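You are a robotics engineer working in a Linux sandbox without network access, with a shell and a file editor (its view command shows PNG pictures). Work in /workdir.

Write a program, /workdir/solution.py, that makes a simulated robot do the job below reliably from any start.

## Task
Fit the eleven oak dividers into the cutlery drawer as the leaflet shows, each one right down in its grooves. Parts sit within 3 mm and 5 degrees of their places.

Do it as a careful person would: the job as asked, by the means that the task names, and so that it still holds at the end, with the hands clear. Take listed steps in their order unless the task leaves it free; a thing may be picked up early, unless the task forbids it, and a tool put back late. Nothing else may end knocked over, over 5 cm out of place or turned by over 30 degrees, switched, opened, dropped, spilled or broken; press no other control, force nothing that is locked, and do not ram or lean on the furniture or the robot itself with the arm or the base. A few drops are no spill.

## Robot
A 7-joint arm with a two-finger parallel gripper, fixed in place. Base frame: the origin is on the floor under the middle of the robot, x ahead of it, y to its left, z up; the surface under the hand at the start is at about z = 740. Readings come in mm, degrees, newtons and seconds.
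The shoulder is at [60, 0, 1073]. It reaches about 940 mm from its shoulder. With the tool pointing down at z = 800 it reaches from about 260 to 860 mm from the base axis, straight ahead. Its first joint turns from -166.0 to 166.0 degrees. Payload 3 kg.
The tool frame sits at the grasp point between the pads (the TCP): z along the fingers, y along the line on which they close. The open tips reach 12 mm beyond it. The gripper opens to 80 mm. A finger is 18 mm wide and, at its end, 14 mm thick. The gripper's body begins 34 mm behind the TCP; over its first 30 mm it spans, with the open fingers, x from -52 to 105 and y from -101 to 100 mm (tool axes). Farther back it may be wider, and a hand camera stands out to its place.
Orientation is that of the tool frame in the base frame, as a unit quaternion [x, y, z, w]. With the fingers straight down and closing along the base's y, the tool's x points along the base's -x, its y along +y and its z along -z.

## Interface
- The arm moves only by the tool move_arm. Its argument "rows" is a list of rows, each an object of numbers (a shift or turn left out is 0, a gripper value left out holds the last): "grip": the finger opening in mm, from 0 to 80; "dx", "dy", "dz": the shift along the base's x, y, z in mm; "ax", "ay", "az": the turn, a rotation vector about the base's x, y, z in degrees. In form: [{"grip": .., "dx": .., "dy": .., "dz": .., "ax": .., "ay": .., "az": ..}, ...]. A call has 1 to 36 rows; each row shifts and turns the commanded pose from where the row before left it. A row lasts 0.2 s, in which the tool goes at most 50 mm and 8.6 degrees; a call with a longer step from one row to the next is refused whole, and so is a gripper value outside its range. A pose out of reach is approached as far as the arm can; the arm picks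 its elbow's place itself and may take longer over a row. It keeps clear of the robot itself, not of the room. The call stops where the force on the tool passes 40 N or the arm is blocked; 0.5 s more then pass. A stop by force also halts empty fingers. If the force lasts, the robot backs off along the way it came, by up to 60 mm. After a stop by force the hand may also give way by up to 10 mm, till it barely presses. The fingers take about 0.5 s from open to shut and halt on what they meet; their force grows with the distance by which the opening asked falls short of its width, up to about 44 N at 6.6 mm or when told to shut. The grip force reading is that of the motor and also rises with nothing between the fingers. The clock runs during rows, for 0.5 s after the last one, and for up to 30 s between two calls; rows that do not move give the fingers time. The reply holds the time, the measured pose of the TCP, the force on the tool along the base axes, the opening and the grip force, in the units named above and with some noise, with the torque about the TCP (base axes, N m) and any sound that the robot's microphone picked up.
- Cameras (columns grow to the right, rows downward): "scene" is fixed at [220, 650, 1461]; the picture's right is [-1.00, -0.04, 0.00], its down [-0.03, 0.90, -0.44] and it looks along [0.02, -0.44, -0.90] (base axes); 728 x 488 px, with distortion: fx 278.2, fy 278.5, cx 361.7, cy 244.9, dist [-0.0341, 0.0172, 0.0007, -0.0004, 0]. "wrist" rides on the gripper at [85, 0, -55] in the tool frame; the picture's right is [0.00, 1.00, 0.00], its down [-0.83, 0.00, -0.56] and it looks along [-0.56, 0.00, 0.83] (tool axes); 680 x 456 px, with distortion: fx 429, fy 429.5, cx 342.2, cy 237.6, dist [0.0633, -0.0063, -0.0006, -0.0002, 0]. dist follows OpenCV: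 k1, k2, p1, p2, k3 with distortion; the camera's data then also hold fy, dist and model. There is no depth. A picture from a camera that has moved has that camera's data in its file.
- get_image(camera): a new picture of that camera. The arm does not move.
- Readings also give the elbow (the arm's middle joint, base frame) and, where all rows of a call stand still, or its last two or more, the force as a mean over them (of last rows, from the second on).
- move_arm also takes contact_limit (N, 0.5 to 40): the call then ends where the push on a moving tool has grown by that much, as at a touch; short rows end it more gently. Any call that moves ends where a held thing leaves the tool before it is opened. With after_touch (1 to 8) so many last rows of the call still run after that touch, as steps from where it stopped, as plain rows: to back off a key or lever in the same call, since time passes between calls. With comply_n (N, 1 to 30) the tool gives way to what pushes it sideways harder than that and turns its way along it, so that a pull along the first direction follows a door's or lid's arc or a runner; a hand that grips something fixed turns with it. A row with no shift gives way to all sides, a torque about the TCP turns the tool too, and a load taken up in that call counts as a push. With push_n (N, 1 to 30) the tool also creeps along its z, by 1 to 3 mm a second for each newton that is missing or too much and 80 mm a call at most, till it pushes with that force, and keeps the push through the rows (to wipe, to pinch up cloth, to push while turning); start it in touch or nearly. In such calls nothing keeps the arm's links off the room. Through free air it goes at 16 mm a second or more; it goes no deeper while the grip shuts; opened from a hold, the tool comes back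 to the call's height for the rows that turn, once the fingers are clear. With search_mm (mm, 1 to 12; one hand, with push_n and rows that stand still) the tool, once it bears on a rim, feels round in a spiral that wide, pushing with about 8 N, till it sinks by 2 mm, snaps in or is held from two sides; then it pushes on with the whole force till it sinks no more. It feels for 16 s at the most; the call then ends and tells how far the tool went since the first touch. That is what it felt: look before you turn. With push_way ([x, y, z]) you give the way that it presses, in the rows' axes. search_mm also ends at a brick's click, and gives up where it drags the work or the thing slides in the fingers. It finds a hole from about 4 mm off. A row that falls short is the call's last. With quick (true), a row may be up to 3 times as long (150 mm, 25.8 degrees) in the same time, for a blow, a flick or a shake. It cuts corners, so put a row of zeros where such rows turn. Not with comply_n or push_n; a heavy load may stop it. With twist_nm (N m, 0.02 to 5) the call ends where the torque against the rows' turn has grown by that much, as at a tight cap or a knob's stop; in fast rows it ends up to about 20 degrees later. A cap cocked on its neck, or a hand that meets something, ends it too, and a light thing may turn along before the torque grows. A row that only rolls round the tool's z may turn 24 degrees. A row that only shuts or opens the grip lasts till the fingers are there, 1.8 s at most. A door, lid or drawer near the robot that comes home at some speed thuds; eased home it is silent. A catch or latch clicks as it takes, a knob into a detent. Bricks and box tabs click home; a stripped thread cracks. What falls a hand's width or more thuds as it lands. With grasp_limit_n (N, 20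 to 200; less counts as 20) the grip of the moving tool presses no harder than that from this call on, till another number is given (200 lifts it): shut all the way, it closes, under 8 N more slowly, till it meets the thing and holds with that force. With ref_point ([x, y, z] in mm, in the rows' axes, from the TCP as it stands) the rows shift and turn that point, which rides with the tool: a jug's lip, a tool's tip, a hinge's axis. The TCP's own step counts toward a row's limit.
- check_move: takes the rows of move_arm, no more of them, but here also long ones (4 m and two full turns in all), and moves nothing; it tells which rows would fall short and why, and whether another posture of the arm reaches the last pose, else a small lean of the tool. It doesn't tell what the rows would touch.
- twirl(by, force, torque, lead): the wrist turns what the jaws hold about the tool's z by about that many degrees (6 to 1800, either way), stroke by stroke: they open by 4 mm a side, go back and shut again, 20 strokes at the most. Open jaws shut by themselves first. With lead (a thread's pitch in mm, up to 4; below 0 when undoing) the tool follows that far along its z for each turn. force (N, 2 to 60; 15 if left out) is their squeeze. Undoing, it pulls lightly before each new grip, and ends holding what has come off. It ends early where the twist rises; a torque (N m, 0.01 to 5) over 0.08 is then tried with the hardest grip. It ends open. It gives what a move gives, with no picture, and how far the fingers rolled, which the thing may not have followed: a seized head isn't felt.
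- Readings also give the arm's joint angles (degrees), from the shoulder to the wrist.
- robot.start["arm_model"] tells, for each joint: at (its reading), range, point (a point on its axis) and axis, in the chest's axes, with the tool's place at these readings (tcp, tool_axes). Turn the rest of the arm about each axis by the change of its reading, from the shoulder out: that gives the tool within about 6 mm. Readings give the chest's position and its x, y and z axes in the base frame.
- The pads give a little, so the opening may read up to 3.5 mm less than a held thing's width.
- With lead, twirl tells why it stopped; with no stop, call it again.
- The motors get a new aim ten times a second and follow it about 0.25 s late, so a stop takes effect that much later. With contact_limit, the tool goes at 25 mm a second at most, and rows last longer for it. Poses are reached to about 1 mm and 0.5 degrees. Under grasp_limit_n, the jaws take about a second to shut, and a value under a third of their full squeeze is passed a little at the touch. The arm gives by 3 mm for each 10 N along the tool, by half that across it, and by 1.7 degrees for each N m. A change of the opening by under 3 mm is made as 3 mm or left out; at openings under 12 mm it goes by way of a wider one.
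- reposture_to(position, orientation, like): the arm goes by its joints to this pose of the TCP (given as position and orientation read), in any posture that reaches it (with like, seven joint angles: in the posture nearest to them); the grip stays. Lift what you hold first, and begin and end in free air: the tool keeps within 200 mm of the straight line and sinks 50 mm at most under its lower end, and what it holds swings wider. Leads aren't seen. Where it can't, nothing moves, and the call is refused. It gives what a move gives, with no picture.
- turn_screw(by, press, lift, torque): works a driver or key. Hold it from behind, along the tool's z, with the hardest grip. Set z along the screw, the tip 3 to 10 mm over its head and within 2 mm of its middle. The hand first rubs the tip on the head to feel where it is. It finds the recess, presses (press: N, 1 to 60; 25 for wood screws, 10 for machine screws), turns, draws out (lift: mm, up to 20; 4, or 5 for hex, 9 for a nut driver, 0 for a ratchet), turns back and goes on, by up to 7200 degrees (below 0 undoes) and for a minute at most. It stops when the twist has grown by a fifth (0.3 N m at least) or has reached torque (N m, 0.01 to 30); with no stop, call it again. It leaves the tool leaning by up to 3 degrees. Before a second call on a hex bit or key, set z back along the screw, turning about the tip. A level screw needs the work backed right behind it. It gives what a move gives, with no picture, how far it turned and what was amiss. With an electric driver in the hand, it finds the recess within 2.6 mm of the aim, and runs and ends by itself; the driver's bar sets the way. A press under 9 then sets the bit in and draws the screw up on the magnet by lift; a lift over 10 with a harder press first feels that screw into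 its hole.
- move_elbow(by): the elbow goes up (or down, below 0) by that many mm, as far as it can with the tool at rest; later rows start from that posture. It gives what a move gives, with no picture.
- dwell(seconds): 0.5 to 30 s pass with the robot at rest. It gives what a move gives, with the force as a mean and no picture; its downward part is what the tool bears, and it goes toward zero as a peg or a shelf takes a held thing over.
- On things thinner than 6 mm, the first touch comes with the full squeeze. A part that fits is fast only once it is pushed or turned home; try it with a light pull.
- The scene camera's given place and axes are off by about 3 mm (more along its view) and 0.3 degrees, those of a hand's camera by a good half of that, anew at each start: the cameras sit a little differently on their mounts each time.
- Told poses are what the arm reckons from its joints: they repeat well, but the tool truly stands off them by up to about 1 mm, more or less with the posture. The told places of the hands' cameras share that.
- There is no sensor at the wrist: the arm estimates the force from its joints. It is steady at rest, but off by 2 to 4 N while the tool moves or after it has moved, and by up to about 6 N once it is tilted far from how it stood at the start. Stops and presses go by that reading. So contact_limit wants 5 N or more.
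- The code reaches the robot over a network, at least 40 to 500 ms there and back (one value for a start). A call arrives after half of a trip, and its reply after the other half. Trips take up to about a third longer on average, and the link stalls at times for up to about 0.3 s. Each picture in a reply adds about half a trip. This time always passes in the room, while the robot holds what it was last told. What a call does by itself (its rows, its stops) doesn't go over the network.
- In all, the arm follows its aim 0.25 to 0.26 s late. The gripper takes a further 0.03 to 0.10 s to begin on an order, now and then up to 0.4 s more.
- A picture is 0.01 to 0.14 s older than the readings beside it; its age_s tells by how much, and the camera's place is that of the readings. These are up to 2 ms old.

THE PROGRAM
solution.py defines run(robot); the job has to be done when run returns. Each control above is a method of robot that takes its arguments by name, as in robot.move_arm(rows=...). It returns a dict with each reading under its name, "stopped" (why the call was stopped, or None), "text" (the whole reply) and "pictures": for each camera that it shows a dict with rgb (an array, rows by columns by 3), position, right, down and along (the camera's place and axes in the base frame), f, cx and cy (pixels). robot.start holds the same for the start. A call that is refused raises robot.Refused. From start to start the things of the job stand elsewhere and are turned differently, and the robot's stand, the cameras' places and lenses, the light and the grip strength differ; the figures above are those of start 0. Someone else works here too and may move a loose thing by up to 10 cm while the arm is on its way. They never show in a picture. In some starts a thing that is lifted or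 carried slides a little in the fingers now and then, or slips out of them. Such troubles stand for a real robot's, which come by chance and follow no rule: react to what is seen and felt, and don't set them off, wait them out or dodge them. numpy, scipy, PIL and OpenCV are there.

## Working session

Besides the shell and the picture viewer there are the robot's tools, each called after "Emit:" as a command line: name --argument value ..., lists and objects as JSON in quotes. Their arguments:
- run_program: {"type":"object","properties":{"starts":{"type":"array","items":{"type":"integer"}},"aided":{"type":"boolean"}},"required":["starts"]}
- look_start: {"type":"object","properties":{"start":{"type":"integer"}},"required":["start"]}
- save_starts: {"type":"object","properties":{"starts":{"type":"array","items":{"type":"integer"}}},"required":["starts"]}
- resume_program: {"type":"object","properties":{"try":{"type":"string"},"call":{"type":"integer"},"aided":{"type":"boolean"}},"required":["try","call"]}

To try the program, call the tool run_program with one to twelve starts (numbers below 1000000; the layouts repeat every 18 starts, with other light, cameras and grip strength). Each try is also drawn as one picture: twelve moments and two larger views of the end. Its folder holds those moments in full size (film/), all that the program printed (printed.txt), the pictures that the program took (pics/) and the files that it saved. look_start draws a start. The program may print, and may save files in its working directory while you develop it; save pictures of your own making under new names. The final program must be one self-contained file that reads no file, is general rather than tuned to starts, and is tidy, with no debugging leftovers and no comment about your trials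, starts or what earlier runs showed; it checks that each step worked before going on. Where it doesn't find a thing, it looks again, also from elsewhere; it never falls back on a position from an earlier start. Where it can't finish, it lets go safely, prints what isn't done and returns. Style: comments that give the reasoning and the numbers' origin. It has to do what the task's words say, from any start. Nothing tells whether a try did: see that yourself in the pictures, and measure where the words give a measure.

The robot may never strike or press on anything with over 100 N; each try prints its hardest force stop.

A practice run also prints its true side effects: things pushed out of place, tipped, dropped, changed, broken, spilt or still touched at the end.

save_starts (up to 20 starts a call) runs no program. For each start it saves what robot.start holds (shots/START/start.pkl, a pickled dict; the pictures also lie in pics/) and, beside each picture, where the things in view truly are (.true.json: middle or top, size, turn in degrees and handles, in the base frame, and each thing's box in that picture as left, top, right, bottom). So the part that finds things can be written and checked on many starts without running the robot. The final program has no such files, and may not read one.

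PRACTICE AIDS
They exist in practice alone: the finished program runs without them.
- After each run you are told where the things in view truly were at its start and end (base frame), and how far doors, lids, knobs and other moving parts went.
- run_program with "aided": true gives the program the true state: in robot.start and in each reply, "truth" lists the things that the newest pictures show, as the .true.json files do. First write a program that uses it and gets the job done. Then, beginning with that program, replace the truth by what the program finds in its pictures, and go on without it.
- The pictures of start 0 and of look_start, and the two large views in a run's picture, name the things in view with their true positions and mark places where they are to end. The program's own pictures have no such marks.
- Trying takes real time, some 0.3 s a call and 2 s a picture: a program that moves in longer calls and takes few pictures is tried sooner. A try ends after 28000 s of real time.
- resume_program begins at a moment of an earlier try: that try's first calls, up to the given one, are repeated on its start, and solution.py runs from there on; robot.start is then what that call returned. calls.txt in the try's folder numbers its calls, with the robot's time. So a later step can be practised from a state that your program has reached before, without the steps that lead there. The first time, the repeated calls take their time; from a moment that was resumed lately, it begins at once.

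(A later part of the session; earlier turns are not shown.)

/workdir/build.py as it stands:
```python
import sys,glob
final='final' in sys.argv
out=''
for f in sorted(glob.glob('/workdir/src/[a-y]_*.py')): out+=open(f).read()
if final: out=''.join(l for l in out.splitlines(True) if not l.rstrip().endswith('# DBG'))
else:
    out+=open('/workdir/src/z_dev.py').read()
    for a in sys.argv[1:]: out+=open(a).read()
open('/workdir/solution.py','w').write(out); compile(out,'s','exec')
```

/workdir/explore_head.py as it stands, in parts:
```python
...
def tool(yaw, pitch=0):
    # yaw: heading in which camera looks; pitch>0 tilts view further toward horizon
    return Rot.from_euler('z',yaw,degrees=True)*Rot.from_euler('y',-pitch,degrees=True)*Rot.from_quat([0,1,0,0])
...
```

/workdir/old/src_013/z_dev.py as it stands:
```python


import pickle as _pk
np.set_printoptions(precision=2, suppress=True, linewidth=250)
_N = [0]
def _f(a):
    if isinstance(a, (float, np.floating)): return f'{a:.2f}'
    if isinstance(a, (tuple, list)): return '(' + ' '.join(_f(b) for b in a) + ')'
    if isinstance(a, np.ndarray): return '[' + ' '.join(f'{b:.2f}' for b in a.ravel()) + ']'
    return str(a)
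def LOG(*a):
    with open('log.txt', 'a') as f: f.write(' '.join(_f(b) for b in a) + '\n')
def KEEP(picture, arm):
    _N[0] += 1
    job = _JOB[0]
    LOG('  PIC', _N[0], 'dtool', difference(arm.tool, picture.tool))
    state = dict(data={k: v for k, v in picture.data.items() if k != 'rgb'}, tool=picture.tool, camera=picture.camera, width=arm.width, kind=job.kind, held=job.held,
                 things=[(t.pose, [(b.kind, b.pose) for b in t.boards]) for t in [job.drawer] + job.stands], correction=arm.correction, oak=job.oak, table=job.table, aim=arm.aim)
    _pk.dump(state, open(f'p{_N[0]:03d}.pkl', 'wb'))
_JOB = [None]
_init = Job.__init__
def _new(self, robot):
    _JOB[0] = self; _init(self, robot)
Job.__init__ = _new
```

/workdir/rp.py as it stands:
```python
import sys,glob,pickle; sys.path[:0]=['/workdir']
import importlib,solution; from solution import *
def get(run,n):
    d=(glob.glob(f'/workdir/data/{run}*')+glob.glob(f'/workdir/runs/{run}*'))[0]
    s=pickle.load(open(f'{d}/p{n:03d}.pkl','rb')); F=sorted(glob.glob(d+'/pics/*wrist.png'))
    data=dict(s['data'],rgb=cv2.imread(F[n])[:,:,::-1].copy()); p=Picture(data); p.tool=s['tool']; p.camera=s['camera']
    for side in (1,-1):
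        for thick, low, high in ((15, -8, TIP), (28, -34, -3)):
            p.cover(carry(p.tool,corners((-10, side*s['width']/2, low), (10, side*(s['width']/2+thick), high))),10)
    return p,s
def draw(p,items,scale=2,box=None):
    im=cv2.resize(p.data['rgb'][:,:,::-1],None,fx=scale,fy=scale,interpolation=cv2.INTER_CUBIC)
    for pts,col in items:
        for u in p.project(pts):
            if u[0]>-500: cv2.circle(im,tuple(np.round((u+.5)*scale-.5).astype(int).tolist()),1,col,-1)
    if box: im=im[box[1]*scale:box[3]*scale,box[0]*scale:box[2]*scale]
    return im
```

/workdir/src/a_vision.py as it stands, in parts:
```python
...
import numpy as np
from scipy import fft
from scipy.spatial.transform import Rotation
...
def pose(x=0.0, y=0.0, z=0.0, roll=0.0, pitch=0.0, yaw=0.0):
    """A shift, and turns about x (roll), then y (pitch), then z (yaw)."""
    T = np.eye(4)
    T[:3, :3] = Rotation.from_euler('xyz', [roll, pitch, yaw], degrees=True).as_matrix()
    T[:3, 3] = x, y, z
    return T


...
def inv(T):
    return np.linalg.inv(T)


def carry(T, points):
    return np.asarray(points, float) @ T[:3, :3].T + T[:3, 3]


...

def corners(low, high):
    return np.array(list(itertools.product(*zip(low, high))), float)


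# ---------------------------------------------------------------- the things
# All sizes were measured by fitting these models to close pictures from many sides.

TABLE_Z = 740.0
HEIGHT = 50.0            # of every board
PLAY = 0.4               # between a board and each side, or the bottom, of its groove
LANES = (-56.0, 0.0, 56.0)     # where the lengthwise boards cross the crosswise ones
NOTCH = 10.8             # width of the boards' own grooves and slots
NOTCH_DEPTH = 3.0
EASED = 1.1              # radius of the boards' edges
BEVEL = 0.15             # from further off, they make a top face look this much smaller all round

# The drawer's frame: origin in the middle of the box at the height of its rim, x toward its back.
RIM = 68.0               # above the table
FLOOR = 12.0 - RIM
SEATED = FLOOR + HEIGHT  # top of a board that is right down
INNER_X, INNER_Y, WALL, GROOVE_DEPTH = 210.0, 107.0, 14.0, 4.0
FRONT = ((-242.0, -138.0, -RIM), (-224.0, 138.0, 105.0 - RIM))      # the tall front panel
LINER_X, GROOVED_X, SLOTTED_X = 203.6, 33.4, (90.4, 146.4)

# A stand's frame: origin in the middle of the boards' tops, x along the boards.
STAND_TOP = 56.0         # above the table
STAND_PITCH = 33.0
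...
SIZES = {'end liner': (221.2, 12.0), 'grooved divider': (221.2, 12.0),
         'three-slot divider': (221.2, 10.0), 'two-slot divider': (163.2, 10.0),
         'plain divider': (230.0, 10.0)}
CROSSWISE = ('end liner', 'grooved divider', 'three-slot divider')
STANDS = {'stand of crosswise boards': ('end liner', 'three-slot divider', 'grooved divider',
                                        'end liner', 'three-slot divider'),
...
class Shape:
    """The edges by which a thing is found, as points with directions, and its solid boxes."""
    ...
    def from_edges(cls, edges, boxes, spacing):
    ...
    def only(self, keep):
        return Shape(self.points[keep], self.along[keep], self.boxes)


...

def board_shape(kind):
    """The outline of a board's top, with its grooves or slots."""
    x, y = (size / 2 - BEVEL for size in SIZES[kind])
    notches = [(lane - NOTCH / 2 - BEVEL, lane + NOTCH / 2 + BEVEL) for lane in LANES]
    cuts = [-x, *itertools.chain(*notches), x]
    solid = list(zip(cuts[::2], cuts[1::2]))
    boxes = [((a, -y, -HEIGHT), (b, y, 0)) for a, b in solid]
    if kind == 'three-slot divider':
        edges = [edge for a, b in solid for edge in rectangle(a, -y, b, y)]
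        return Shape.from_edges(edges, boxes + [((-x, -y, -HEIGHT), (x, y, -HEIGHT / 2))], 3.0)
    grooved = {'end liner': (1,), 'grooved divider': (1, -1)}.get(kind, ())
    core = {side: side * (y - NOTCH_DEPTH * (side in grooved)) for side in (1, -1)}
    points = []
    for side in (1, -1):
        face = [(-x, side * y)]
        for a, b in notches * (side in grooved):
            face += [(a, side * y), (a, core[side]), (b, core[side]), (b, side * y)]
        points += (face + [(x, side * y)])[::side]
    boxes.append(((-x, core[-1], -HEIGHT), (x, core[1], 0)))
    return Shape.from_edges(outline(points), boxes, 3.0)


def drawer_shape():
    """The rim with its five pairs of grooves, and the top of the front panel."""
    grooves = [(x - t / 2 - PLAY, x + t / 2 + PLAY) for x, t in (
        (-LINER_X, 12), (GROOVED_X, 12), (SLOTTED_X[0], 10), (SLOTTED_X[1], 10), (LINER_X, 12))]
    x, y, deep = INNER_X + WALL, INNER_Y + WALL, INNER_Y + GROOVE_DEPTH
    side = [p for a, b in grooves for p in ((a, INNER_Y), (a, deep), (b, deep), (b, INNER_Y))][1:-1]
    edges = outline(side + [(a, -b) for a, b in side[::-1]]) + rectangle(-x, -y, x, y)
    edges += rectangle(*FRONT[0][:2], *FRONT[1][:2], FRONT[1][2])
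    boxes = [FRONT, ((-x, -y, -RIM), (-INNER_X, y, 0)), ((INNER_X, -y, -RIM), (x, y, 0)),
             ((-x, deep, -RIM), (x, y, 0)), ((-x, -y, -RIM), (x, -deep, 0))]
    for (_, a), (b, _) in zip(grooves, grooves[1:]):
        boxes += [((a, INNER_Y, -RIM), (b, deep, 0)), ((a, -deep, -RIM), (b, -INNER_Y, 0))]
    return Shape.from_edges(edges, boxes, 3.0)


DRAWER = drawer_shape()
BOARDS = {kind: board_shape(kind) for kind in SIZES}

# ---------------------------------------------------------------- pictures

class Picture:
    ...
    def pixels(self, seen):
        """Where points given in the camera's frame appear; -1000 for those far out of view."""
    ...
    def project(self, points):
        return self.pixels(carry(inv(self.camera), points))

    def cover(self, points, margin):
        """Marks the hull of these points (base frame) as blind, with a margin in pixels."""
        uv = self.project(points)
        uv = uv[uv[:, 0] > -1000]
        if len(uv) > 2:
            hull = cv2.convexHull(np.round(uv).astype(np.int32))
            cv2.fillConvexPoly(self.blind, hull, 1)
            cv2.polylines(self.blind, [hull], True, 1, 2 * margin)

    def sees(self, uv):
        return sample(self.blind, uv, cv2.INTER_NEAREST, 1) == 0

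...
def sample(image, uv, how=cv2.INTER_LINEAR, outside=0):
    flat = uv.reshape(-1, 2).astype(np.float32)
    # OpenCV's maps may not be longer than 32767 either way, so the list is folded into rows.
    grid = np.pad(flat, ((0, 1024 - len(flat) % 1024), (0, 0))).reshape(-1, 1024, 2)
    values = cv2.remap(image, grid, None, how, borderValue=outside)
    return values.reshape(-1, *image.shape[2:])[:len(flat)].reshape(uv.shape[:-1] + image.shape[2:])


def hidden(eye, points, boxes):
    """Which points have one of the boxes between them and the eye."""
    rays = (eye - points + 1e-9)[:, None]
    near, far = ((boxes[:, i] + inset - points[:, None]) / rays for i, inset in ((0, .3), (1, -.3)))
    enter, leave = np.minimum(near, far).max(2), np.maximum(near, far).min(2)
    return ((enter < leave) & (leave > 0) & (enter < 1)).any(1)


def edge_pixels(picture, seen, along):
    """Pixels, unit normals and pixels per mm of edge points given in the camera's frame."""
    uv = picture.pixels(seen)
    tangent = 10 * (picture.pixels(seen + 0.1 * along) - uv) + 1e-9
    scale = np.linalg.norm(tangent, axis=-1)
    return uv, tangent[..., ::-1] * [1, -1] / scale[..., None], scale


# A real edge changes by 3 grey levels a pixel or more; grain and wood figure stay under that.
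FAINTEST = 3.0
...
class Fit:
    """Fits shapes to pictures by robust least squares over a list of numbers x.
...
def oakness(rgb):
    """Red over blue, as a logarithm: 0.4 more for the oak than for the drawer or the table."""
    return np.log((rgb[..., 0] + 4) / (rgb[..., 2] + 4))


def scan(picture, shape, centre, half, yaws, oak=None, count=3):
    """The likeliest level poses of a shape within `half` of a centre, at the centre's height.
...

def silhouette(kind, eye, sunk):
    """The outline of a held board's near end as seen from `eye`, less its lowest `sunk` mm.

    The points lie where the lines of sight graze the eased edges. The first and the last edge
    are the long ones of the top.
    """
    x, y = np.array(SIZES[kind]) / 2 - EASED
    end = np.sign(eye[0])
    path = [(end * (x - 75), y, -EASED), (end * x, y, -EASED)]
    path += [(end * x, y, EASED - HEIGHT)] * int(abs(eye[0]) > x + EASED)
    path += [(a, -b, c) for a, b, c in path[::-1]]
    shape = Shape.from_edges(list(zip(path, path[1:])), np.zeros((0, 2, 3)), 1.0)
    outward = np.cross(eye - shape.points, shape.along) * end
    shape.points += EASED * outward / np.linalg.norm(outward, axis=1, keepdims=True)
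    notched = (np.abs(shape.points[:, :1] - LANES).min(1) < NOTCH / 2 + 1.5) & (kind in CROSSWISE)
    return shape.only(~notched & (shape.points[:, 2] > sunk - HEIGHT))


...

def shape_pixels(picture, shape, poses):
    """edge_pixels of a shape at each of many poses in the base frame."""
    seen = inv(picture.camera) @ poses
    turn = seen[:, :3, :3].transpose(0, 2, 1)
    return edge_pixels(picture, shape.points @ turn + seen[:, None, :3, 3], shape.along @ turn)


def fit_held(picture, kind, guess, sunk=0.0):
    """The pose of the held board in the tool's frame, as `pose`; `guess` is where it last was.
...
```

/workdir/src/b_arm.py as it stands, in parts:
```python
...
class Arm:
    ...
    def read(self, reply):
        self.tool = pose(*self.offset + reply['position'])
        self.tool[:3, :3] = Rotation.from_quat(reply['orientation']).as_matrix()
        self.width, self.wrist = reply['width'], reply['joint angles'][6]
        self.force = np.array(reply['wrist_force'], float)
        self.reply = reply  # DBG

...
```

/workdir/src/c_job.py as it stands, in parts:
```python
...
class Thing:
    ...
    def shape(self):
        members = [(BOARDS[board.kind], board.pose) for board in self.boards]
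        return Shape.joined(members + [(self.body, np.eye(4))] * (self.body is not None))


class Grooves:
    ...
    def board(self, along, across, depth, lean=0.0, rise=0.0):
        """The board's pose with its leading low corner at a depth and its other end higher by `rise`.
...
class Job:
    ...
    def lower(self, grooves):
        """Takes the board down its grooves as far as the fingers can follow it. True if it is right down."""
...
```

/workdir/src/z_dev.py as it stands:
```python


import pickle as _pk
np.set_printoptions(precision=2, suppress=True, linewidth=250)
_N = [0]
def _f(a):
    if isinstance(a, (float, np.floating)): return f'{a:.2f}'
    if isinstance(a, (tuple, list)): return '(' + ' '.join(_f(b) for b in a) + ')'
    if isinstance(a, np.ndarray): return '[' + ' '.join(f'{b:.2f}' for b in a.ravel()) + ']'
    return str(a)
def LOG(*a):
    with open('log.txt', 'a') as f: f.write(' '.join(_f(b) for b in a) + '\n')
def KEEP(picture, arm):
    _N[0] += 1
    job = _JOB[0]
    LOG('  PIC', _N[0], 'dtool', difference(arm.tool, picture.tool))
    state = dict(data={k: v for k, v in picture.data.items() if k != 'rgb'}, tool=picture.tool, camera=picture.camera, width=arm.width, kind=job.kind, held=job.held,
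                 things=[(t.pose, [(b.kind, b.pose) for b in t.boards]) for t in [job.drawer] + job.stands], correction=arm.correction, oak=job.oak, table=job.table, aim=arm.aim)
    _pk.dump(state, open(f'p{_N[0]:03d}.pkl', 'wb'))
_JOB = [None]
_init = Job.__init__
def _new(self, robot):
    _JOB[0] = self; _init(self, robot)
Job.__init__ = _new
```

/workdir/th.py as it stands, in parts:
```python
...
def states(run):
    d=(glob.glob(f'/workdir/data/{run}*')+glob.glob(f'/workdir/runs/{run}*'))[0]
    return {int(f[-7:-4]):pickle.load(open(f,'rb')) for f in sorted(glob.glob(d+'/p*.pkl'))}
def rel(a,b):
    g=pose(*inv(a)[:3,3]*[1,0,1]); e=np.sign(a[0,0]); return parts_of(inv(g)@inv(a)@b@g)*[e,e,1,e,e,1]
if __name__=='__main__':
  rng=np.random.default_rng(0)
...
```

View /workdir/v/p.jpg

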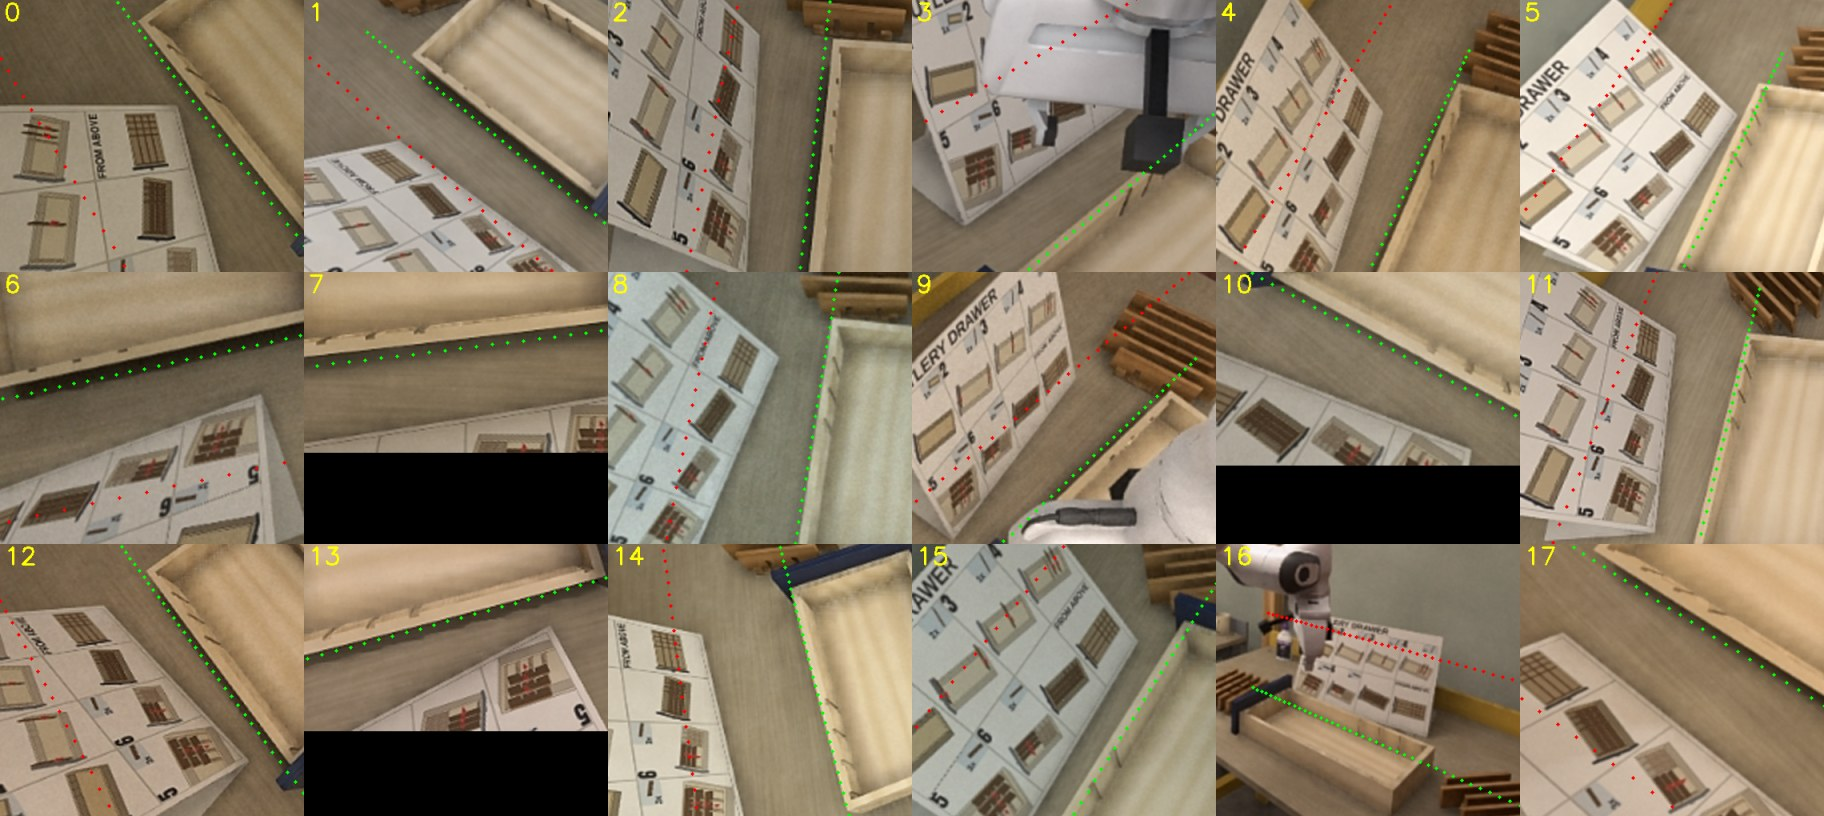

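```bash
cd /workdir && grep -E "^==|held|RETRY|depths|press|at |follow drawer" data/013_start3/log.txt | cut -c1-170; grep -B12 -A1 RETRY data/013_start9/log.txt | grep -E "held|depths|at " | cut -c1-170; python - <<'E'
from th import *
ims=[]
for n in (14,15,16):
    p,s=get('013_start3',n)
    im=draw(p,[],2,(230,0,450,456)); im=np.clip(255*(im/255.)**0.55,0,255).astype(np.uint8); ims.append(im)
cv2.imwrite('v/p.jpg',np.hstack(ims),[1,90])
E
```

```text
== end liner
  held 0.00 [-0.47 -0.55 -3.50 0.44 -0.58 0.17] sup (0.88 88) (1.00 7) (0.81 90)
 follow drawer [-0.86 1.13 1.26 -0.02] err [0.09 0.08 0.13 0.03] sup 0.94 (0.91 168) (0.95 248)
   at above along -1.48 across [-1.05 -3.82] depth [-3.37 -9.76] F [0.63 -0.49 -0.60] M [0.04 -0.18 0.16]
   at dip along -1.63 across [-1.97 -4.74] depth [3.93 -2.46] F [-0.44 -1.05 -0.30] M [0.02 -0.14 0.11]
   at along along 1.60 across [-1.36 -4.13] depth [4.53 -1.86] F [-0.61 -0.79 0.20] M [0.09 -0.05 0.04]
   at level along 1.44 across [-1.58 -0.28] depth [3.67 6.84] F [-2.10 -0.90 0.90] M [0.20 0.20 -0.01]
   at across along 0.74 across [2.33 1.12] depth [4.02 6.59] F [-0.14 -3.44 1.80] M [0.05 -0.04 -0.33]
   at upright along 0.82 across [1.48 1.28] depth [5.11 7.34] F [0.17 -0.76 -0.40] M [0.09 0.08 -0.19]
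   at in along 1.25 across [-0.08 0.69] depth [11.27 12.52] F [-1.32 -0.24 1.10] M [0.13 0.10 0.04]
  held 16.30 [0.81 -0.75 0.03 -1.55 9.69 -0.79] sup (0.72 76) (0.00 0) (0.58 62)
   depths [11.35 12.33] False
   at down along 0.77 across [-0.09 0.16] depth [13.48 14.87] F [-4.86 -1.03 8.20] M [0.24 0.31 -0.01]
 press 28.08 [0.60 -0.90 0.60]
== end liner
  mv 26 e [-110.07 132.09 0.35 0.37 -0.09 3.62] F [-0.90 -1.00 -0.30] M (0.13 -0.24 -0.04) w 0.00 j7 -24.30 t 134.80 stopped in row 18: the held thing left the tool; the 
   at along along 1.09 across [-1.51 -3.05] depth [2.22 -2.01] F [-0.57 -0.11 0.00] M [0.04 0.22 0.21]
   at level along 1.14 across [-1.09 0.04] depth [2.60 5.40] F [-2.38 0.55 4.00] M [-0.20 0.21 0.19]
   at across along 1.28 across [0.60 0.66] depth [3.33 4.92] F [-1.18 -2.28 1.60] M [-0.36 -0.01 0.13]
   at upright along 0.50 across [0.88 2.73] depth [5.71 6.16] F [-0.28 0.01 0.40] M [-0.17 0.06 0.24]
   at in along 0.23 across [-0.39 0.06] depth [14.15 13.20] F [1.32 0.92 1.10] M [-0.16 -0.21 0.22]
  held 19.15 [-0.03 -0.08 0.12 -0.15 -2.70 0.10] sup (0.99 76) (0.00 0) (0.75 56)
   depths [17.06 5.38] True
```

View /workdir/v/p.jpg

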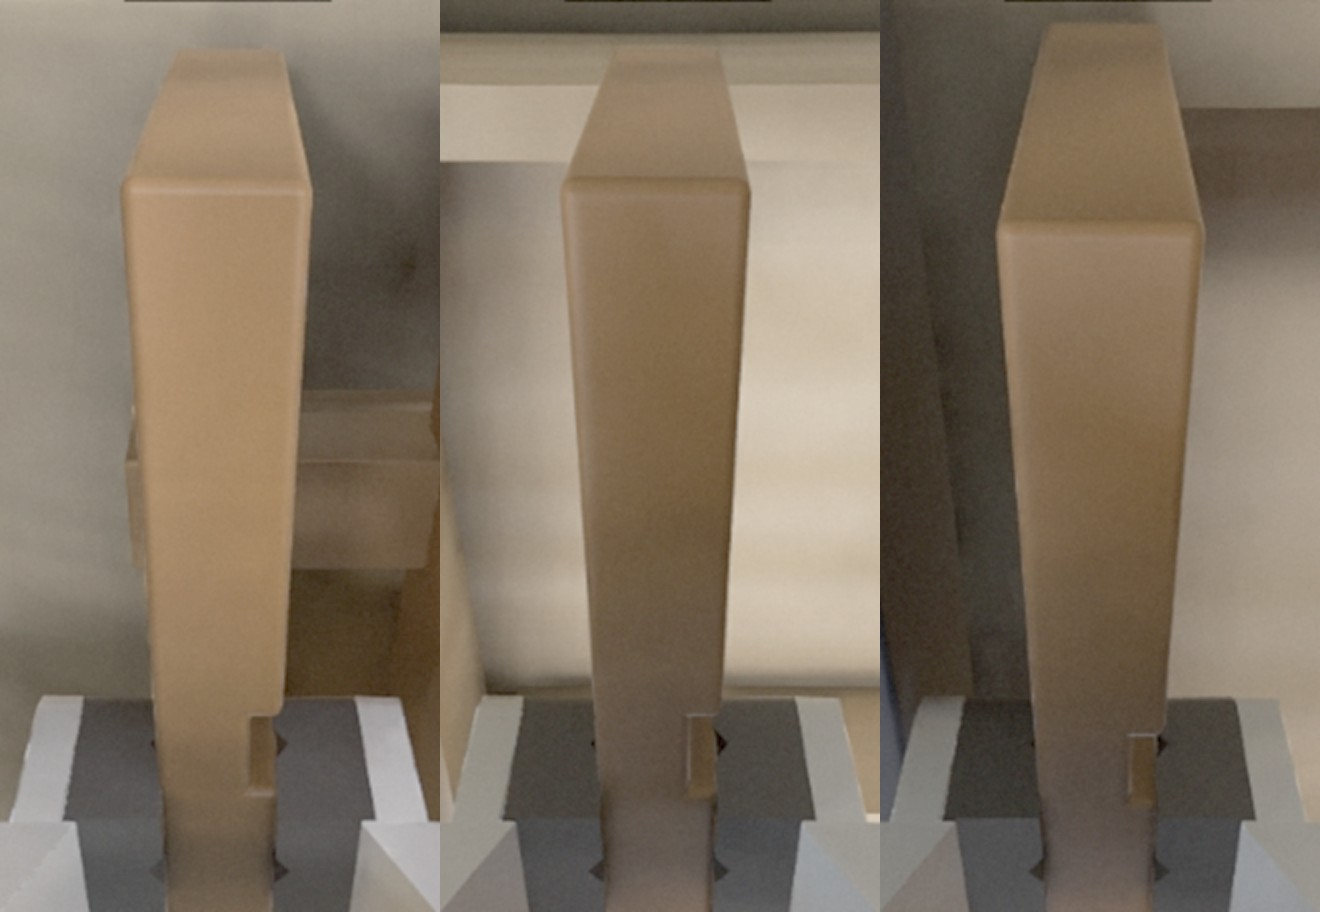

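```bash
cd /workdir && cat > tr.py <<'E'
from th import *
from scipy.ndimage import gaussian_filter1d as g1
def rows(p,kind,h):
    e=np.sign(h[0,0])*SIZES[kind][0]/2
    (u,vc),(_,vb)=p.project(carry(p.tool@h,[(e-np.sign(e)*.3,0,-.3),(e,0,-49)]))
    P=np.log(p.data['rgb'][:,int(u)-12:int(u)+13].astype(float).mean(1)+4)
    D=np.linalg.norm(g1(P,1,axis=0,order=1),axis=1)
    return vc,vb,D
if __name__=='__main__':
  out=[]
  for run in sys.argv[1:]:
    S=states(run); col=[]
    for n,s in S.items():
        ref=not s['kind'] and s['width']<13 and s['width']>5 and S.get(n+1,{}).get('kind')
        if not(ref or s['kind']): continue
        t=S[n+1] if ref else s
        if ref: h0=t['held']
        p,_=get(run,n); vc,vb,D=rows(p,t['kind'],h0)
        im=np.clip(D[:300]*3000,0,255).astype(np.uint8)[:,None,None].repeat(10,1).repeat(3,2).repeat(2,0)
        if ref: im[max(0,int(vc*2)):int(vc*2)+2,:4]=(0,0,255); im[max(0,int(vb*2)):max(0,int(vb*2)+2),:4]=(0,0,255); col.append(np.full((600,4,3),(0,90,0),np.uint8))
        col.append(im)
    out.append(np.hstack(col))
  cv2.imwrite('v/p.png',np.hstack(out))
E
python tr.py 013_start15 013_start9 013_start7
```

```text
(no output)
```

View /workdir/v/p.png

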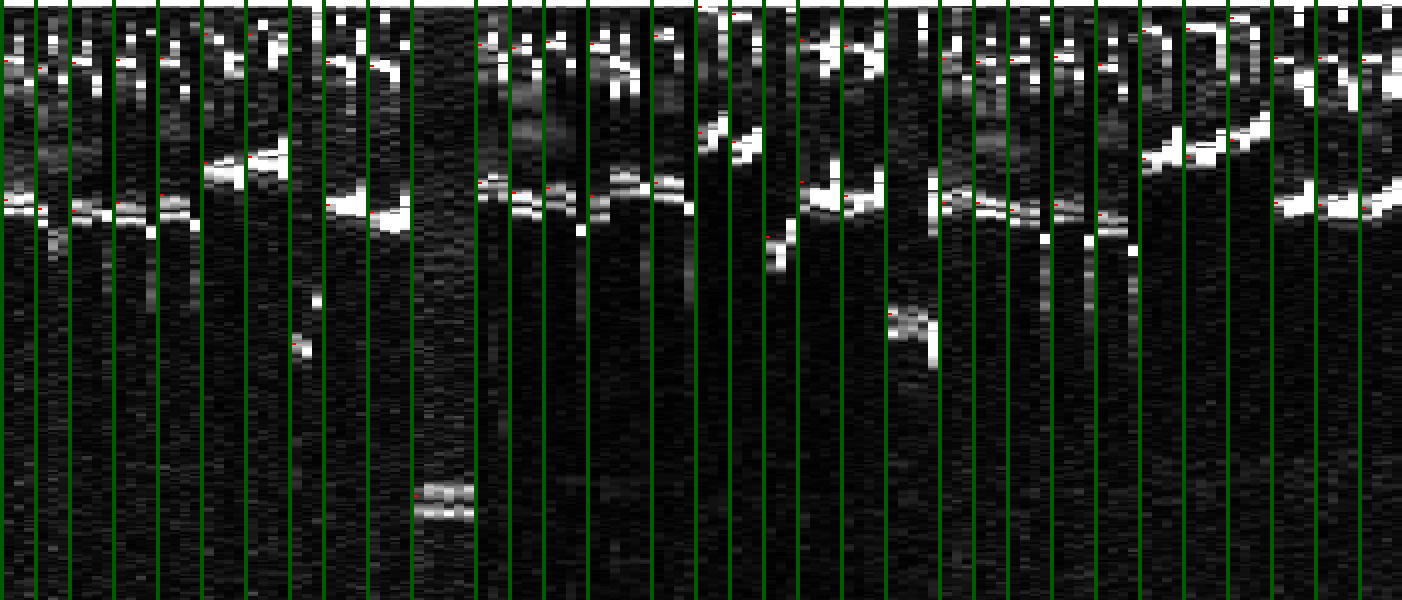

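```bash
cd /workdir && python - <<'E'
s=open('src/a_vision.py').read()

# --- full board shapes
a=s.index('def board_shape(kind):'); b=s.index('def drawer_shape():')
s=s[:a]+'''def board_shape(kind):
    """All edges of a board: its outline with the grooves or slots, drawn out to a prism."""
    x, y = (size / 2 - BEVEL for size in SIZES[kind])
    middles = {'two-slot divider': (-28.0, 28.0), 'plain divider': ()}.get(kind, LANES)
    notches = [(middle - NOTCH / 2 - BEVEL, middle + NOTCH / 2 + BEVEL) for middle in middles]
    cuts = [-x, *itertools.chain(*notches), x]

    def side(face, bottom):
        """One long side of the outline, notched from `face` to `bottom` if those differ."""
        steps = [p for a, b in notches for p in ((a, face), (a, bottom), (b, bottom), (b, face))]
        return [(-x, face), *steps * (face != bottom), (x, face)]

    if kind in SLOTTED:
        top, low = (-HEIGHT / 2, -HEIGHT) if kind == 'three-slot divider' else (0, -HEIGHT / 2)
        points = side(0, top) + side(-HEIGHT, low)[::-1]
        faces = [[(a, face, c) for a, c in points] for face in (-y, y)]
        core = ((-x, -y, low), (x, y, top))
    else:
        grooved = {'end liner': (1, 0), 'grooved divider': (1, 1)}.get(kind, (0, 0))
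        left, right = y - NOTCH_DEPTH * np.array(grooved)
        points = side(y, left) + side(-y, -right)[::-1]
        faces = [[(a, b, face) for a, b in points] for face in (0, -HEIGHT)]
        core = ((-x, -right, -HEIGHT), (x, left, 0))
    edges = [edge for face in faces for edge in zip(face, face[1:] + face[:1])] + list(zip(*faces))
    boxes = [((a, -y, -HEIGHT), (b, y, 0)) for a, b in zip(cuts[::2], cuts[1::2])]
    return Shape.from_edges(edges, boxes + [core], 3.0)


'''+s[b:]
s=s.replace("STANDS = {","SLOTTED = ('three-slot divider', 'two-slot divider')\nSTANDS = {")
s=s.replace("BOARDS = {kind: board_shape(kind) for kind in SIZES}\n","""BOARDS = {kind: board_shape(kind) for kind in SIZES}
TOPS = {kind: shape.only(shape.points[:, 2] > -0.1) for kind, shape in BOARDS.items()}
""")
s=s.replace('''def corners(low, high):
    return np.array(list(itertools.product(*zip(low, high))), float)
''','''def corners(low, high):
    return np.array(list(itertools.product(*zip(low, high))), float)


def span(reach, step):
    return np.arange(-reach, reach + 0.01, step)


def unit(vectors):
    return vectors / (np.linalg.norm(vectors, axis=-1, keepdims=True) + 1e-12)


def poses_from(*ranges):
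    """pose() of every combination of six lists of arguments, and those arguments."""
    rows = np.array(list(itertools.product(*ranges)), float)
    poses = np.tile(np.eye(4), (len(rows), 1, 1))
    poses[:, :3, 3] = rows[:, :3]
    poses[:, :3, :3] = Rotation.from_euler('xyz', rows[:, 3:], degrees=True).as_matrix()
    return poses, rows


def distances(points, boxes):
    """From each point to the nearest of the boxes; below 0 inside one."""
    beyond = np.maximum(boxes[:, 0] - points[:, None], points[:, None] - boxes[:, 1])
    return (np.linalg.norm(np.maximum(beyond, 0), axis=2) + np.minimum(beyond.max(2), 0)).min(1)
''')
s=s.replace('''# A real edge changes by''','''def shape_pixels(picture, shape, poses):
    """edge_pixels of a shape at each of many poses in the base frame."""
    seen = inv(picture.camera) @ poses
    turn = seen[:, :3, :3].transpose(0, 2, 1)
    return edge_pixels(picture, shape.points @ turn + seen[:, None, :3, 3], shape.along @ turn)


# A real edge changes by''')
s=s.replace('''    def cover(self, points, margin):''','''    def rays(self, uv):
        """The lines of sight of pixels, as unit vectors in the base frame."""
        d = self.data
        lens = np.array([[d['f'], 0, d['cx']], [0, d['fy'], d['cy']], [0, 0, 1]], float)
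        flat = cv2.undistortPoints(uv.reshape(-1, 1, 2), lens, np.array(d['dist'], float))[:, 0]
        return unit(np.c_[flat, np.ones(len(flat))] @ self.camera[:3, :3].T).reshape(*uv.shape[:-1], 3)

    def cover(self, points, margin):''')
a=s.index('def silhouette(')
s=s[:a]+'''# ---------------------------------------------------------------- the board in the fingers
# The flat of the pads fixes it sideways, but it can slide and pivot between them. The camera
# looks down on its near end from 5 cm, and along its top to the fingers.


def grip_on(held):
    """The middle of the pads' hold, about which a board pivots, in the board's frame."""
    return pose(*inv(held)[:3, 3] * [1, 0, 1] - [0, 0, 5])


def end_pixels(picture, kind, held):
    """Where the middles of the near end's upper and lower edges appear, for one pose or many."""
    x = (SIZES[kind][0] / 2 - 0.3) * np.sign(held[..., 0, 0].mean())
    ends = picture.tool @ held @ np.array([(x, 0, -0.3, 1), (x, 0, 1 - HEIGHT, 1)]).T
    return picture.project(np.swapaxes(ends[..., :3, :], -1, -2))


def end_rows(picture, kind, held):
    """The picture's rows of those two edges, each sought around where `held` puts it.

    The upper one is eased and shows as a band of some 9 rows. It needs no particular ground
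    behind it: going up the picture along the smooth top, it is the first change of colour.
    """
    (column, upper), (_, lower) = end_pixels(picture, kind, held)
    strip = picture.data['rgb'][:, int(column) - 12:int(column) + 13].mean(1)
    change = np.linalg.norm(ndimage.gaussian_filter1d(np.log(strip + 4), 1, axis=0, order=1), axis=1)
    rows = np.arange(len(change))
    # The window stops short of the fingers and of the first slot, some 140 rows lower.
    window = (rows > max(upper - 75, 8)) & (rows < min(upper + 90, 420))
    band = np.maximum(change - 2 * np.percentile(change[window], 30), 0) * window
    smooth = ndimage.gaussian_filter1d(band, 3)
    last = rows[smooth >= min(0.5 * smooth.max(), 0.015)].max()
    band = band * (rows > last - 15) * (rows <= last)
    upper = band @ rows / max(band.sum(), 1e-9)
    row = 8 + (change * np.exp(-0.5 * ((rows - lower) / 4) ** 2))[8:-1].argmax()
    near = change[row - 2:row + 3] ** 2
    return np.array([upper, near @ rows[row - 2:row + 3] / max(near.sum(), 1e-9)])


def moved_by(picture, kind, held, moves, edge, shift):
    """Of `held` moved about the grip in these ways, the pose that shifts an edge by so many rows."""
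    poses = held @ grip_on(held) @ moves @ inv(grip_on(held))
    shifts = end_pixels(picture, kind, poses)[:, edge, 1] - end_pixels(picture, kind, held)[edge, 1]
    return poses[np.abs(shifts - shift).argmin()]


def silhouette(kind, eye):
    """The outline of a held board's near end as seen from `eye`.

    The points lie where the lines of sight graze the eased edges.
    """
    x, y = np.array(SIZES[kind]) / 2 - EASED
    end = np.sign(eye[0])
    path = [(end * (x - 75), y, -EASED), (end * x, y, -EASED)]
    path += [(end * x, y, EASED - HEIGHT)] * int(abs(eye[0]) > x + EASED)
    path += [(a, -b, c) for a, b, c in path[::-1]]
    shape = Shape.from_edges(list(zip(path, path[1:])), np.zeros((0, 2, 3)), 1.0)
    shape.points += EASED * end * unit(np.cross(eye - shape.points, shape.along))
    return shape.only((np.abs(shape.points[:, :1] - LANES).min(1) > NOTCH / 2 + 1.5) | (kind not in CROSSWISE))


def fit_held(picture, kind, guess):
    """The pose of the held board in the tool's frame, as `pose`, from a picture over pale ground.

    The top's width and taper give height and pitch, the end's edges the place along the board.
    """
    to_camera = inv(picture.camera) @ picture.tool
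    grip, hue = grip_on(guess), oakness(picture.rgb)
    upper = end_rows(picture, kind, guess)[0]

    def outline_at(T):
        return silhouette(kind, inv(to_camera @ T)[:3, 3])

    def best(T, width, *ranges):
        """Of T moved about the grip, the pose that has oak inside its outline and none outside."""
        moves, rows = poses_from(*ranges, [0])
        poses = T @ grip @ moves @ inv(grip)
        off = np.abs(end_pixels(picture, kind, poses)[:, 0, 1] - upper)
        poses, rows = (values[off < off.min() + 5] for values in (poses, rows))
        uv, normals, scale = shape_pixels(picture, outline_at(T), picture.tool @ poses)
        outward = normals * width * np.sign(T[0, 0])
        blurred = cv2.GaussianBlur(hue, (0, 0), width / 2)
        step = sample(blurred, uv - outward) - sample(blurred, uv + outward)
        # Capped, so that one glaring edge cannot outweigh the rest; nearer poses win a tie.
        score = (np.clip(step, -0.1, 0.4) * scale * picture.sees(uv)).sum(1)
        return poses[(score - 0.2 * np.linalg.norm(rows, axis=1)).argmax()]

    rough = best(guess, 3.5, span(14, 1), [0], span(10, 1), [0], span(20, 1))
    start = best(rough, 2, span(2, 0.5), span(0.3, 0.3), span(3, 1), [0], span(3, 0.5))

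    def place(x):
        return start @ grip @ pose(*x) @ inv(grip)

    fit = Fit([(picture, outline_at(start))], lambda x: [to_camera @ place(x)],
              (3, 1, 3, 1, 3, 0.5), (3, 3, 2, 2, 2))
    fit.pose = place(fit.x)
    return fit


# ---------------------------------------------------------------- a board that lies anyhow


def novel_edges(picture, known, oak):
    """Straight edges at oak that no known thing explains, and a blurred field of their directions.

    `known` lists (shape, pose) pairs. The edges come as pairs of rays to their ends. The field
    holds doubled angles, as in scan().
    """
    usable = 1 - picture.blind
    usable &= cv2.dilate((oakness(picture.rgb) > oak).astype(np.uint8), np.ones((7, 7)))
    explained = np.zeros(usable.shape + (2,), np.float32)
    for shape, T in known:
        shape = shape.only(~hidden(inv(inv(picture.camera) @ T)[:3, 3], shape.points, shape.boxes))
        uv, normals, _ = (values[0] for values in shape_pixels(picture, shape, T[None]))
        for point, (x, y) in zip(np.round(uv).astype(int).tolist(), normals):
            cv2.circle(explained, point, 3, (x * x - y * y, 2 * x * y), -1)
    # Logarithms make an edge in the shade count as much as one in the light.
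    light = np.log(picture.rgb + 12) * 100
    slope = cv2.Sobel(light, cv2.CV_32F, 1, 0) + 1j * cv2.Sobel(light, cv2.CV_32F, 0, 1)
    doubled = (slope ** 2).sum(2) / 64
    field = doubled / (np.abs(doubled) + 25)
    field = np.stack([field.real, field.imag], -1).astype(np.float32) * usable[..., None]
    field *= ((field * explained).sum(2) <= 0.9 * np.linalg.norm(field, axis=2))[..., None]
    grey = np.clip(light.mean(2) - 300, 0, 255).astype(np.uint8)
    ends = cv2.createLineSegmentDetector().detect(grey)[0].reshape(-1, 2, 2).astype(float)
    ends = ends[np.linalg.norm(ends[:, 1] - ends[:, 0], axis=1) > 25]
    uv = ends[:, :1] + (ends[:, 1:] - ends[:, :1]) * np.linspace(0, 1, 12)[:, None]
    normals = unit(ends[:, 1:] - ends[:, :1])[..., ::-1] * [1, -1]
    return picture.rays(ends[agreement(field, uv, normals).mean(1) > 0.2]), cv2.GaussianBlur(field, (0, 0), 1.5)


def agreement(field, uv, normals):
    """How clearly a field of doubled angles has edges with these normals at these pixels."""
    values, x, y = sample(field, uv), normals[..., 0], normals[..., 1]
    return values[..., 0] * (x * x - y * y) + values[..., 1] * 2 * x * y


def lines_in_space(pictures, edges):
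    """Pairs of end points of the lines in which edges of two pictures can meet."""
    lines = [np.zeros((0, 2, 3))]
    for (a, rays), (b, others) in itertools.combinations(zip(pictures, edges), 2):
        eye, other_eye = a.camera[:3, 3], b.camera[:3, 3]
        # Each edge spans a plane with its eye; the rays of the one picture meet the other's planes.
        planes, other_planes = (unit(np.cross(r[:, 0], r[:, 1])) for r in (rays, others))
        here = (other_planes @ (other_eye - eye))[:, None] / (np.einsum('iek,jk->ije', rays, other_planes) + 1e-9)
        there = (planes @ (eye - other_eye))[:, None, None] / (np.einsum('jek,ik->ije', others, planes) + 1e-9)
        ends = np.concatenate([eye + here[..., None] * rays[:, None], other_eye + there[..., None] * others], 2)
        along = unit(ends[:, :, 1] - ends[:, :, 0])
        steps = np.einsum('ijek,ijk->ije', ends - ends[:, :, :1], along)
        first, last = np.maximum(steps[..., 2:].min(2), 0), np.minimum(steps[..., 2:].max(2), steps[..., 1])
        keep = (last - first > 12) & (np.abs(planes @ other_planes.T) < np.cos(np.radians(10)))
        keep &= (np.ptp(steps, axis=2) < 240) & (np.abs(ends[..., 2] - TABLE_Z - 115) < 120).all(2)
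        reach = np.stack([steps.min(2), steps.max(2)], 2)
        lines.append((ends[:, :, :1] + reach[..., None] * along[:, :, None])[keep])
    return np.concatenate(lines)


def locate(pictures, kind, known, oak, guesses=()):
    """Fits of a loose board to pictures from several sides, the best first.

    Its straight edges are triangulated. The board is then rolled about each likely line and slid
    along it until its other edges show too. `depth` is how far it would reach into known things.
    """
    edges, fields = zip(*(novel_edges(picture, known, oak) for picture in pictures))
    half = np.array([*SIZES[kind], HEIGHT]) / 2
    box = corners(-half + 0.3, half - 0.3)
    frame = Shape.from_edges([(a, b) for a, b in itertools.combinations(box, 2)
                              if (a != b).sum() == 1 and a[1] == b[1]], np.zeros((0, 2, 3)), 12.0)
    sides = np.sign(frame.points) * (np.abs(frame.along) < 0.5)
    inside = poses_from(np.linspace(-half[0] + 4, half[0] - 4, 28), [0], span(20, 10), [0], [0], [0])[1][:, :3]

    def depth(points):
        free = [distances(carry(inv(T), points), shape.boxes) for shape, T in known]
        return -np.min(free + [points[:, 2] - TABLE_Z], axis=0)

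    def evidence(poses, weights):
        """For the box at each pose, how well the pictures show those edges that face them."""
        total = 0
        for picture, field in zip(pictures, fields):
            eyes = (inv(poses) @ picture.camera)[:, None, :3, 3]
            uv, normals, _ = shape_pixels(picture, frame, poses)
            total += (agreement(field, uv, normals) * (sides * eyes > half).any(2)) @ weights
        return total

    lines = lines_in_space(pictures, edges)
    points = lines[:, :1] + (lines[:, 1:] - lines[:, :1]) * np.linspace(0, 1, 10)[:, None]
    along, lengths = unit(lines[:, 1] - lines[:, 0]), np.linalg.norm(lines[:, 1] - lines[:, 0], axis=1)
    shown = [agreement(field, *edge_pixels(picture, carry(inv(picture.camera), points),
                                           along[:, None] @ picture.camera[:3, :3])[:2]).mean(1)
             for picture, field in zip(pictures, fields)]
    # Any two pictures agree on their own line, so it is the others that tell.
    order = np.argsort(-np.sort(shown, 0)[:-1].sum(0) * np.sqrt(lengths))[:300]
    rolls = poses_from([0], [0], [0], np.arange(0, 360, 4), [0], [0])[0]
    rolls = np.concatenate([rolls @ pose(0, half[1] - 0.3, side * (half[2] - 0.3)) for side in (1, -1)])
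    slides = poses_from(span(half[0], 2), [0], [0], [0], [0], [0])[0]
    lengthwise = np.abs(frame.along[:, 0])
    found = []
    for i in [i for i in order if np.median(depth(points[i])) < -2][:40]:
        across = unit(np.cross((0.01, 0, 1), along[i]))
        line = pose(*points[i].mean(0))
        line[:3, :3] = np.c_[along[i], across, np.cross(along[i], across)]
        for j in np.argsort(-evidence(line @ rolls, lengthwise))[:4]:
            poses = line @ slides @ rolls[j]
            scores = evidence(poses, 2 - lengthwise)
            if depth(carry(poses[scores.argmax()], inside)).max() < 4:
                found.append((scores.max(), poses[scores.argmax()]))
    starts = [T @ pose(z=-half[2]) for T in guesses]
    for _, T in sorted(found, key=lambda item: -item[0]):
        others = [carry(other, box) for other in starts]
        apart = [np.linalg.norm(carry(T, box)[:, None] - other, axis=2).min(1).max() for other in others]
        if len(starts) < 8 and min(apart, default=99) > 5:
            starts.append(T)

    def refined(middle):
        def place(x):
            return middle @ pose(*x) @ pose(z=half[2])

        fit = Fit([(picture, BOARDS[kind]) for picture in pictures],
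                  lambda x: [inv(picture.camera) @ place(x) for picture in pictures],
                  (5, 5, 5, 8, 3, 3), (6, 4, 3, 2, 2))
        fit.pose = place(fit.x)
        fit.depth = depth(carry(fit.pose @ pose(z=-half[2]), inside)).max()
        return fit

    # Turned over about its length, a board has its slots or grooves on the other side.
    fits = [refined(T @ pose(roll=roll)) for T in starts for roll in (0, 180)]
    return sorted((fit for fit in fits if fit.depth < 1), key=lambda fit: -fit.hits.sum() * fit.support)
'''
s=s.replace("from scipy import fft","from scipy import fft, ndimage")
open('src/a_vision.py','w').write(s)
E
sed -i 's/BOARDS\[board.kind\], board.pose/TOPS[board.kind], board.pose/' src/c_job.py
python build.py; cat > tr.py <<'E'
from th import *
for run in sys.argv[1:]:
    S=states(run); line=''
    for n,s in S.items():
        ref=not s['kind'] and s['width']<13 and s['width']>5 and S.get(n+1,{}).get('kind')
        if not(ref or s['kind']): continue
        t=S[n+1] if ref else s
        if ref: h0=t['held']
        p,_=get(run,n); r=end_rows(p,t['kind'],h0)
        if ref: r0=r; print(line); line=f"{run[-2:]} {n} {t['kind'][:5]} {r-end_pixels(p,t['kind'],h0)[:,1]}"
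        elif s['tool'][2,3]>900:
            f=fit_held(p,s['kind'],h0); line+=f" H{r-r0}{rel(h0,f.pose)[[0,2,4]]}"
        else: line+=f" g{r[0]-r0[0]:.0f}"
    print(line)
E
python tr.py 013_start15 013_start9 013_start7 013_start3 | sed 's/\[ */[/g; s/  */ /g' | cut -c1-190
```

```text
Traceback (most recent call last):
  File "/workdir/tr.py", line 1, in <module>
    from th import *
  File "/workdir/th.py", line 1, in <module>
    from rp import *
  File "/workdir/rp.py", line 2, in <module>
    import importlib,solution; from solution import *
    ^^^^^^^^^^^^^^^^^^^^^^^^^
  File "/workdir/solution.py", line 193, in <module>
    BOARDS = {kind: board_shape(kind) for kind in SIZES}
                    ~~~~~~~~~~~^^^^^^
  File "/workdir/solution.py", line 169, in board_shape
    points = side(y, left) + side(-y, -right)[::-1]
             ~~~~^^^^^^^^^
  File "/workdir/solution.py", line 159, in side
    return [(-x, face), *steps * (face != bottom), (x, face)]
                         ~~~~~~^~~~~~~~~~~~~~~~~~
TypeError: can't multiply sequence by non-int of type 'numpy.bool'
```

```bash
cd /workdir && sed -i 's/\*steps \* (face != bottom)/*steps * int(face != bottom)/' src/a_vision.py && python build.py && python tr.py 013_start15 013_start9 013_start7 013_start3 | sed 's/\[ */[/g; s/  */ /g' | cut -c1-190
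```

```text
15 12 end l [1.7 -2.6] H[-1. 0.6][0.1 0.3 -0.1] g0
15 16 end l [3.6 -0.7] H[12.6 3.9][-0.5 -0.4 -3.6] g10
15 20 groov [-0.2 -2.7] H[1.4 0.3][0.1 -0. -0.2] g-1 g2
15 25 three [5.3 -0.5] H[-0.2 0.2][-0.3 0.4 -0.3] g1 g39
15 30 three [6.9 0.7] H[-1.1 0.2][-0.5 0.5 -0.2] g0 g33
15 37 two-s [5.1 0.6] H[-1. 0.5][-1.3 0.2 -1. ] g-2 g2
15 42 two-s [2.8 -0.4] H[0.1 -6. ][-1.4 -2.3 -2.5] g-1 g3
15 47 two-s [-0.7 38.7] H[3.2 -0.6][-1.6 -6.3 -2.9] g-21
15 51 plain [-0.4 -2.1] H[0.6 0.2][-0.1 -0.1 -0.1] g0 g0
15 56 plain [4.4 -2.4] H[-0.4 0.7][0.5 3.4 -0.1] g0 g-1
15 61 plain [5.5 25. ] H[-0.3 0.3][-0.9 -1.4 -1.7] H[-0.1 0.4][-1.1 -2.2 -2. ] H[-0.5 0.5][-0.8 -1.7 -1.7] H[-1.2 0.9][-1.1 -2.1 -2.2] H[1.2 0.3][-1.1 -1.9 -2.1]

t9 14 end l [3.6 -1.9] H[-5.2 -3.6][-0.2 -0.1 -0.2] g-0
t9 18 end l [5.4 -0.6] H[-0.5 0.1][-0.3 0.3 -0.1] g2
t9 22 groov [4.1 -0.8] H[-0.3 0.2][-0.2 0.3 -0.1] g3 g17
t9 27 three [6.6 -0.3] H[-0.2 0.3][-0.2 0.9 -0.1] g-14 H[-13.4 -4.5][0. 1. 2.9] g-12 g26
t9 34 three [2.5 -1.9] H[0.2 -0.1][0.2 1.5 0.1] g1 g44
t9 39 two-s [4.4 4.4] H[-2.2 -2.4][0.2 1.7 1. ] g-9
t9 43 two-s [4.7 -0.8] H[-0.3 0.1][-0.7 1.2 -0.1] g-5
t9 47 two-s [8.3 41.5] H[1.6 1.7][-0.7 0.9 -0.1] g-11
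t9 51 plain [8.9 1.5] H[-1.9 -0. ][-0.9 -0.2 -0.4] g-0 g-1
t9 56 plain [4.4 -0.7] H[-1.3 -0.1][-0.3 0.3 0.3] g-2 g-5
t9 61 plain [7.5 19.9] H[-1.4 0.5][-0.6 0.5 0.7] H[-2.9 0.6][-0.7 0.4 0.4] g-2 g10

t7 12 end l [0.3 -3.9] H[-2.8 6.4][0.5 1. 0. ] g-4
t7 16 end l [1.7 -2.5] H[0.1 0.3][-0. 0.1 -0.2] g1
t7 20 groov [2.1 -2. ] H[-0.5 -0.3][0.1 0.7 -0.1] g-0 g44
t7 25 three [3.4 -1.5] H[-0.7 0.3][-0.1 0. -0.1] g-2 g44
t7 30 three [4.4 -0.3] H[0.7 0.2][-0.2 0.8 0.1] g2 g42
t7 35 two-s [0.8 -2.1] H[-0.4 0.3][-0.7 1.6 0.2] g-5 g-5
t7 40 two-s [-1.4 -2.7] H[0.3 0.3][-0.3 1.1 -0.2] H[0.4 0.3][-0.3 0.4 -0.4] g-6
t7 45 two-s [-1.8 -1.9] H[1.5 0.4][0.4 1.6 1.2] g-4 g-6
t7 50 plain [-0. -0.9] H[1.7 0.1][-0.2 0.8 0.7] g1 g-2
t7 55 plain [0.5 -1.2] H[0.3 0. ][-0.2 0.1 0.2] g1 g-0
t7 60 plain [-0.6 -2.4] H[-0.1 -0.1][0.1 1. 1.2] g-4 g-8

t3 14 end l [1.9 -2.5] H[-2.2 -2.5][-0.9 -5. -1.3] g20
```

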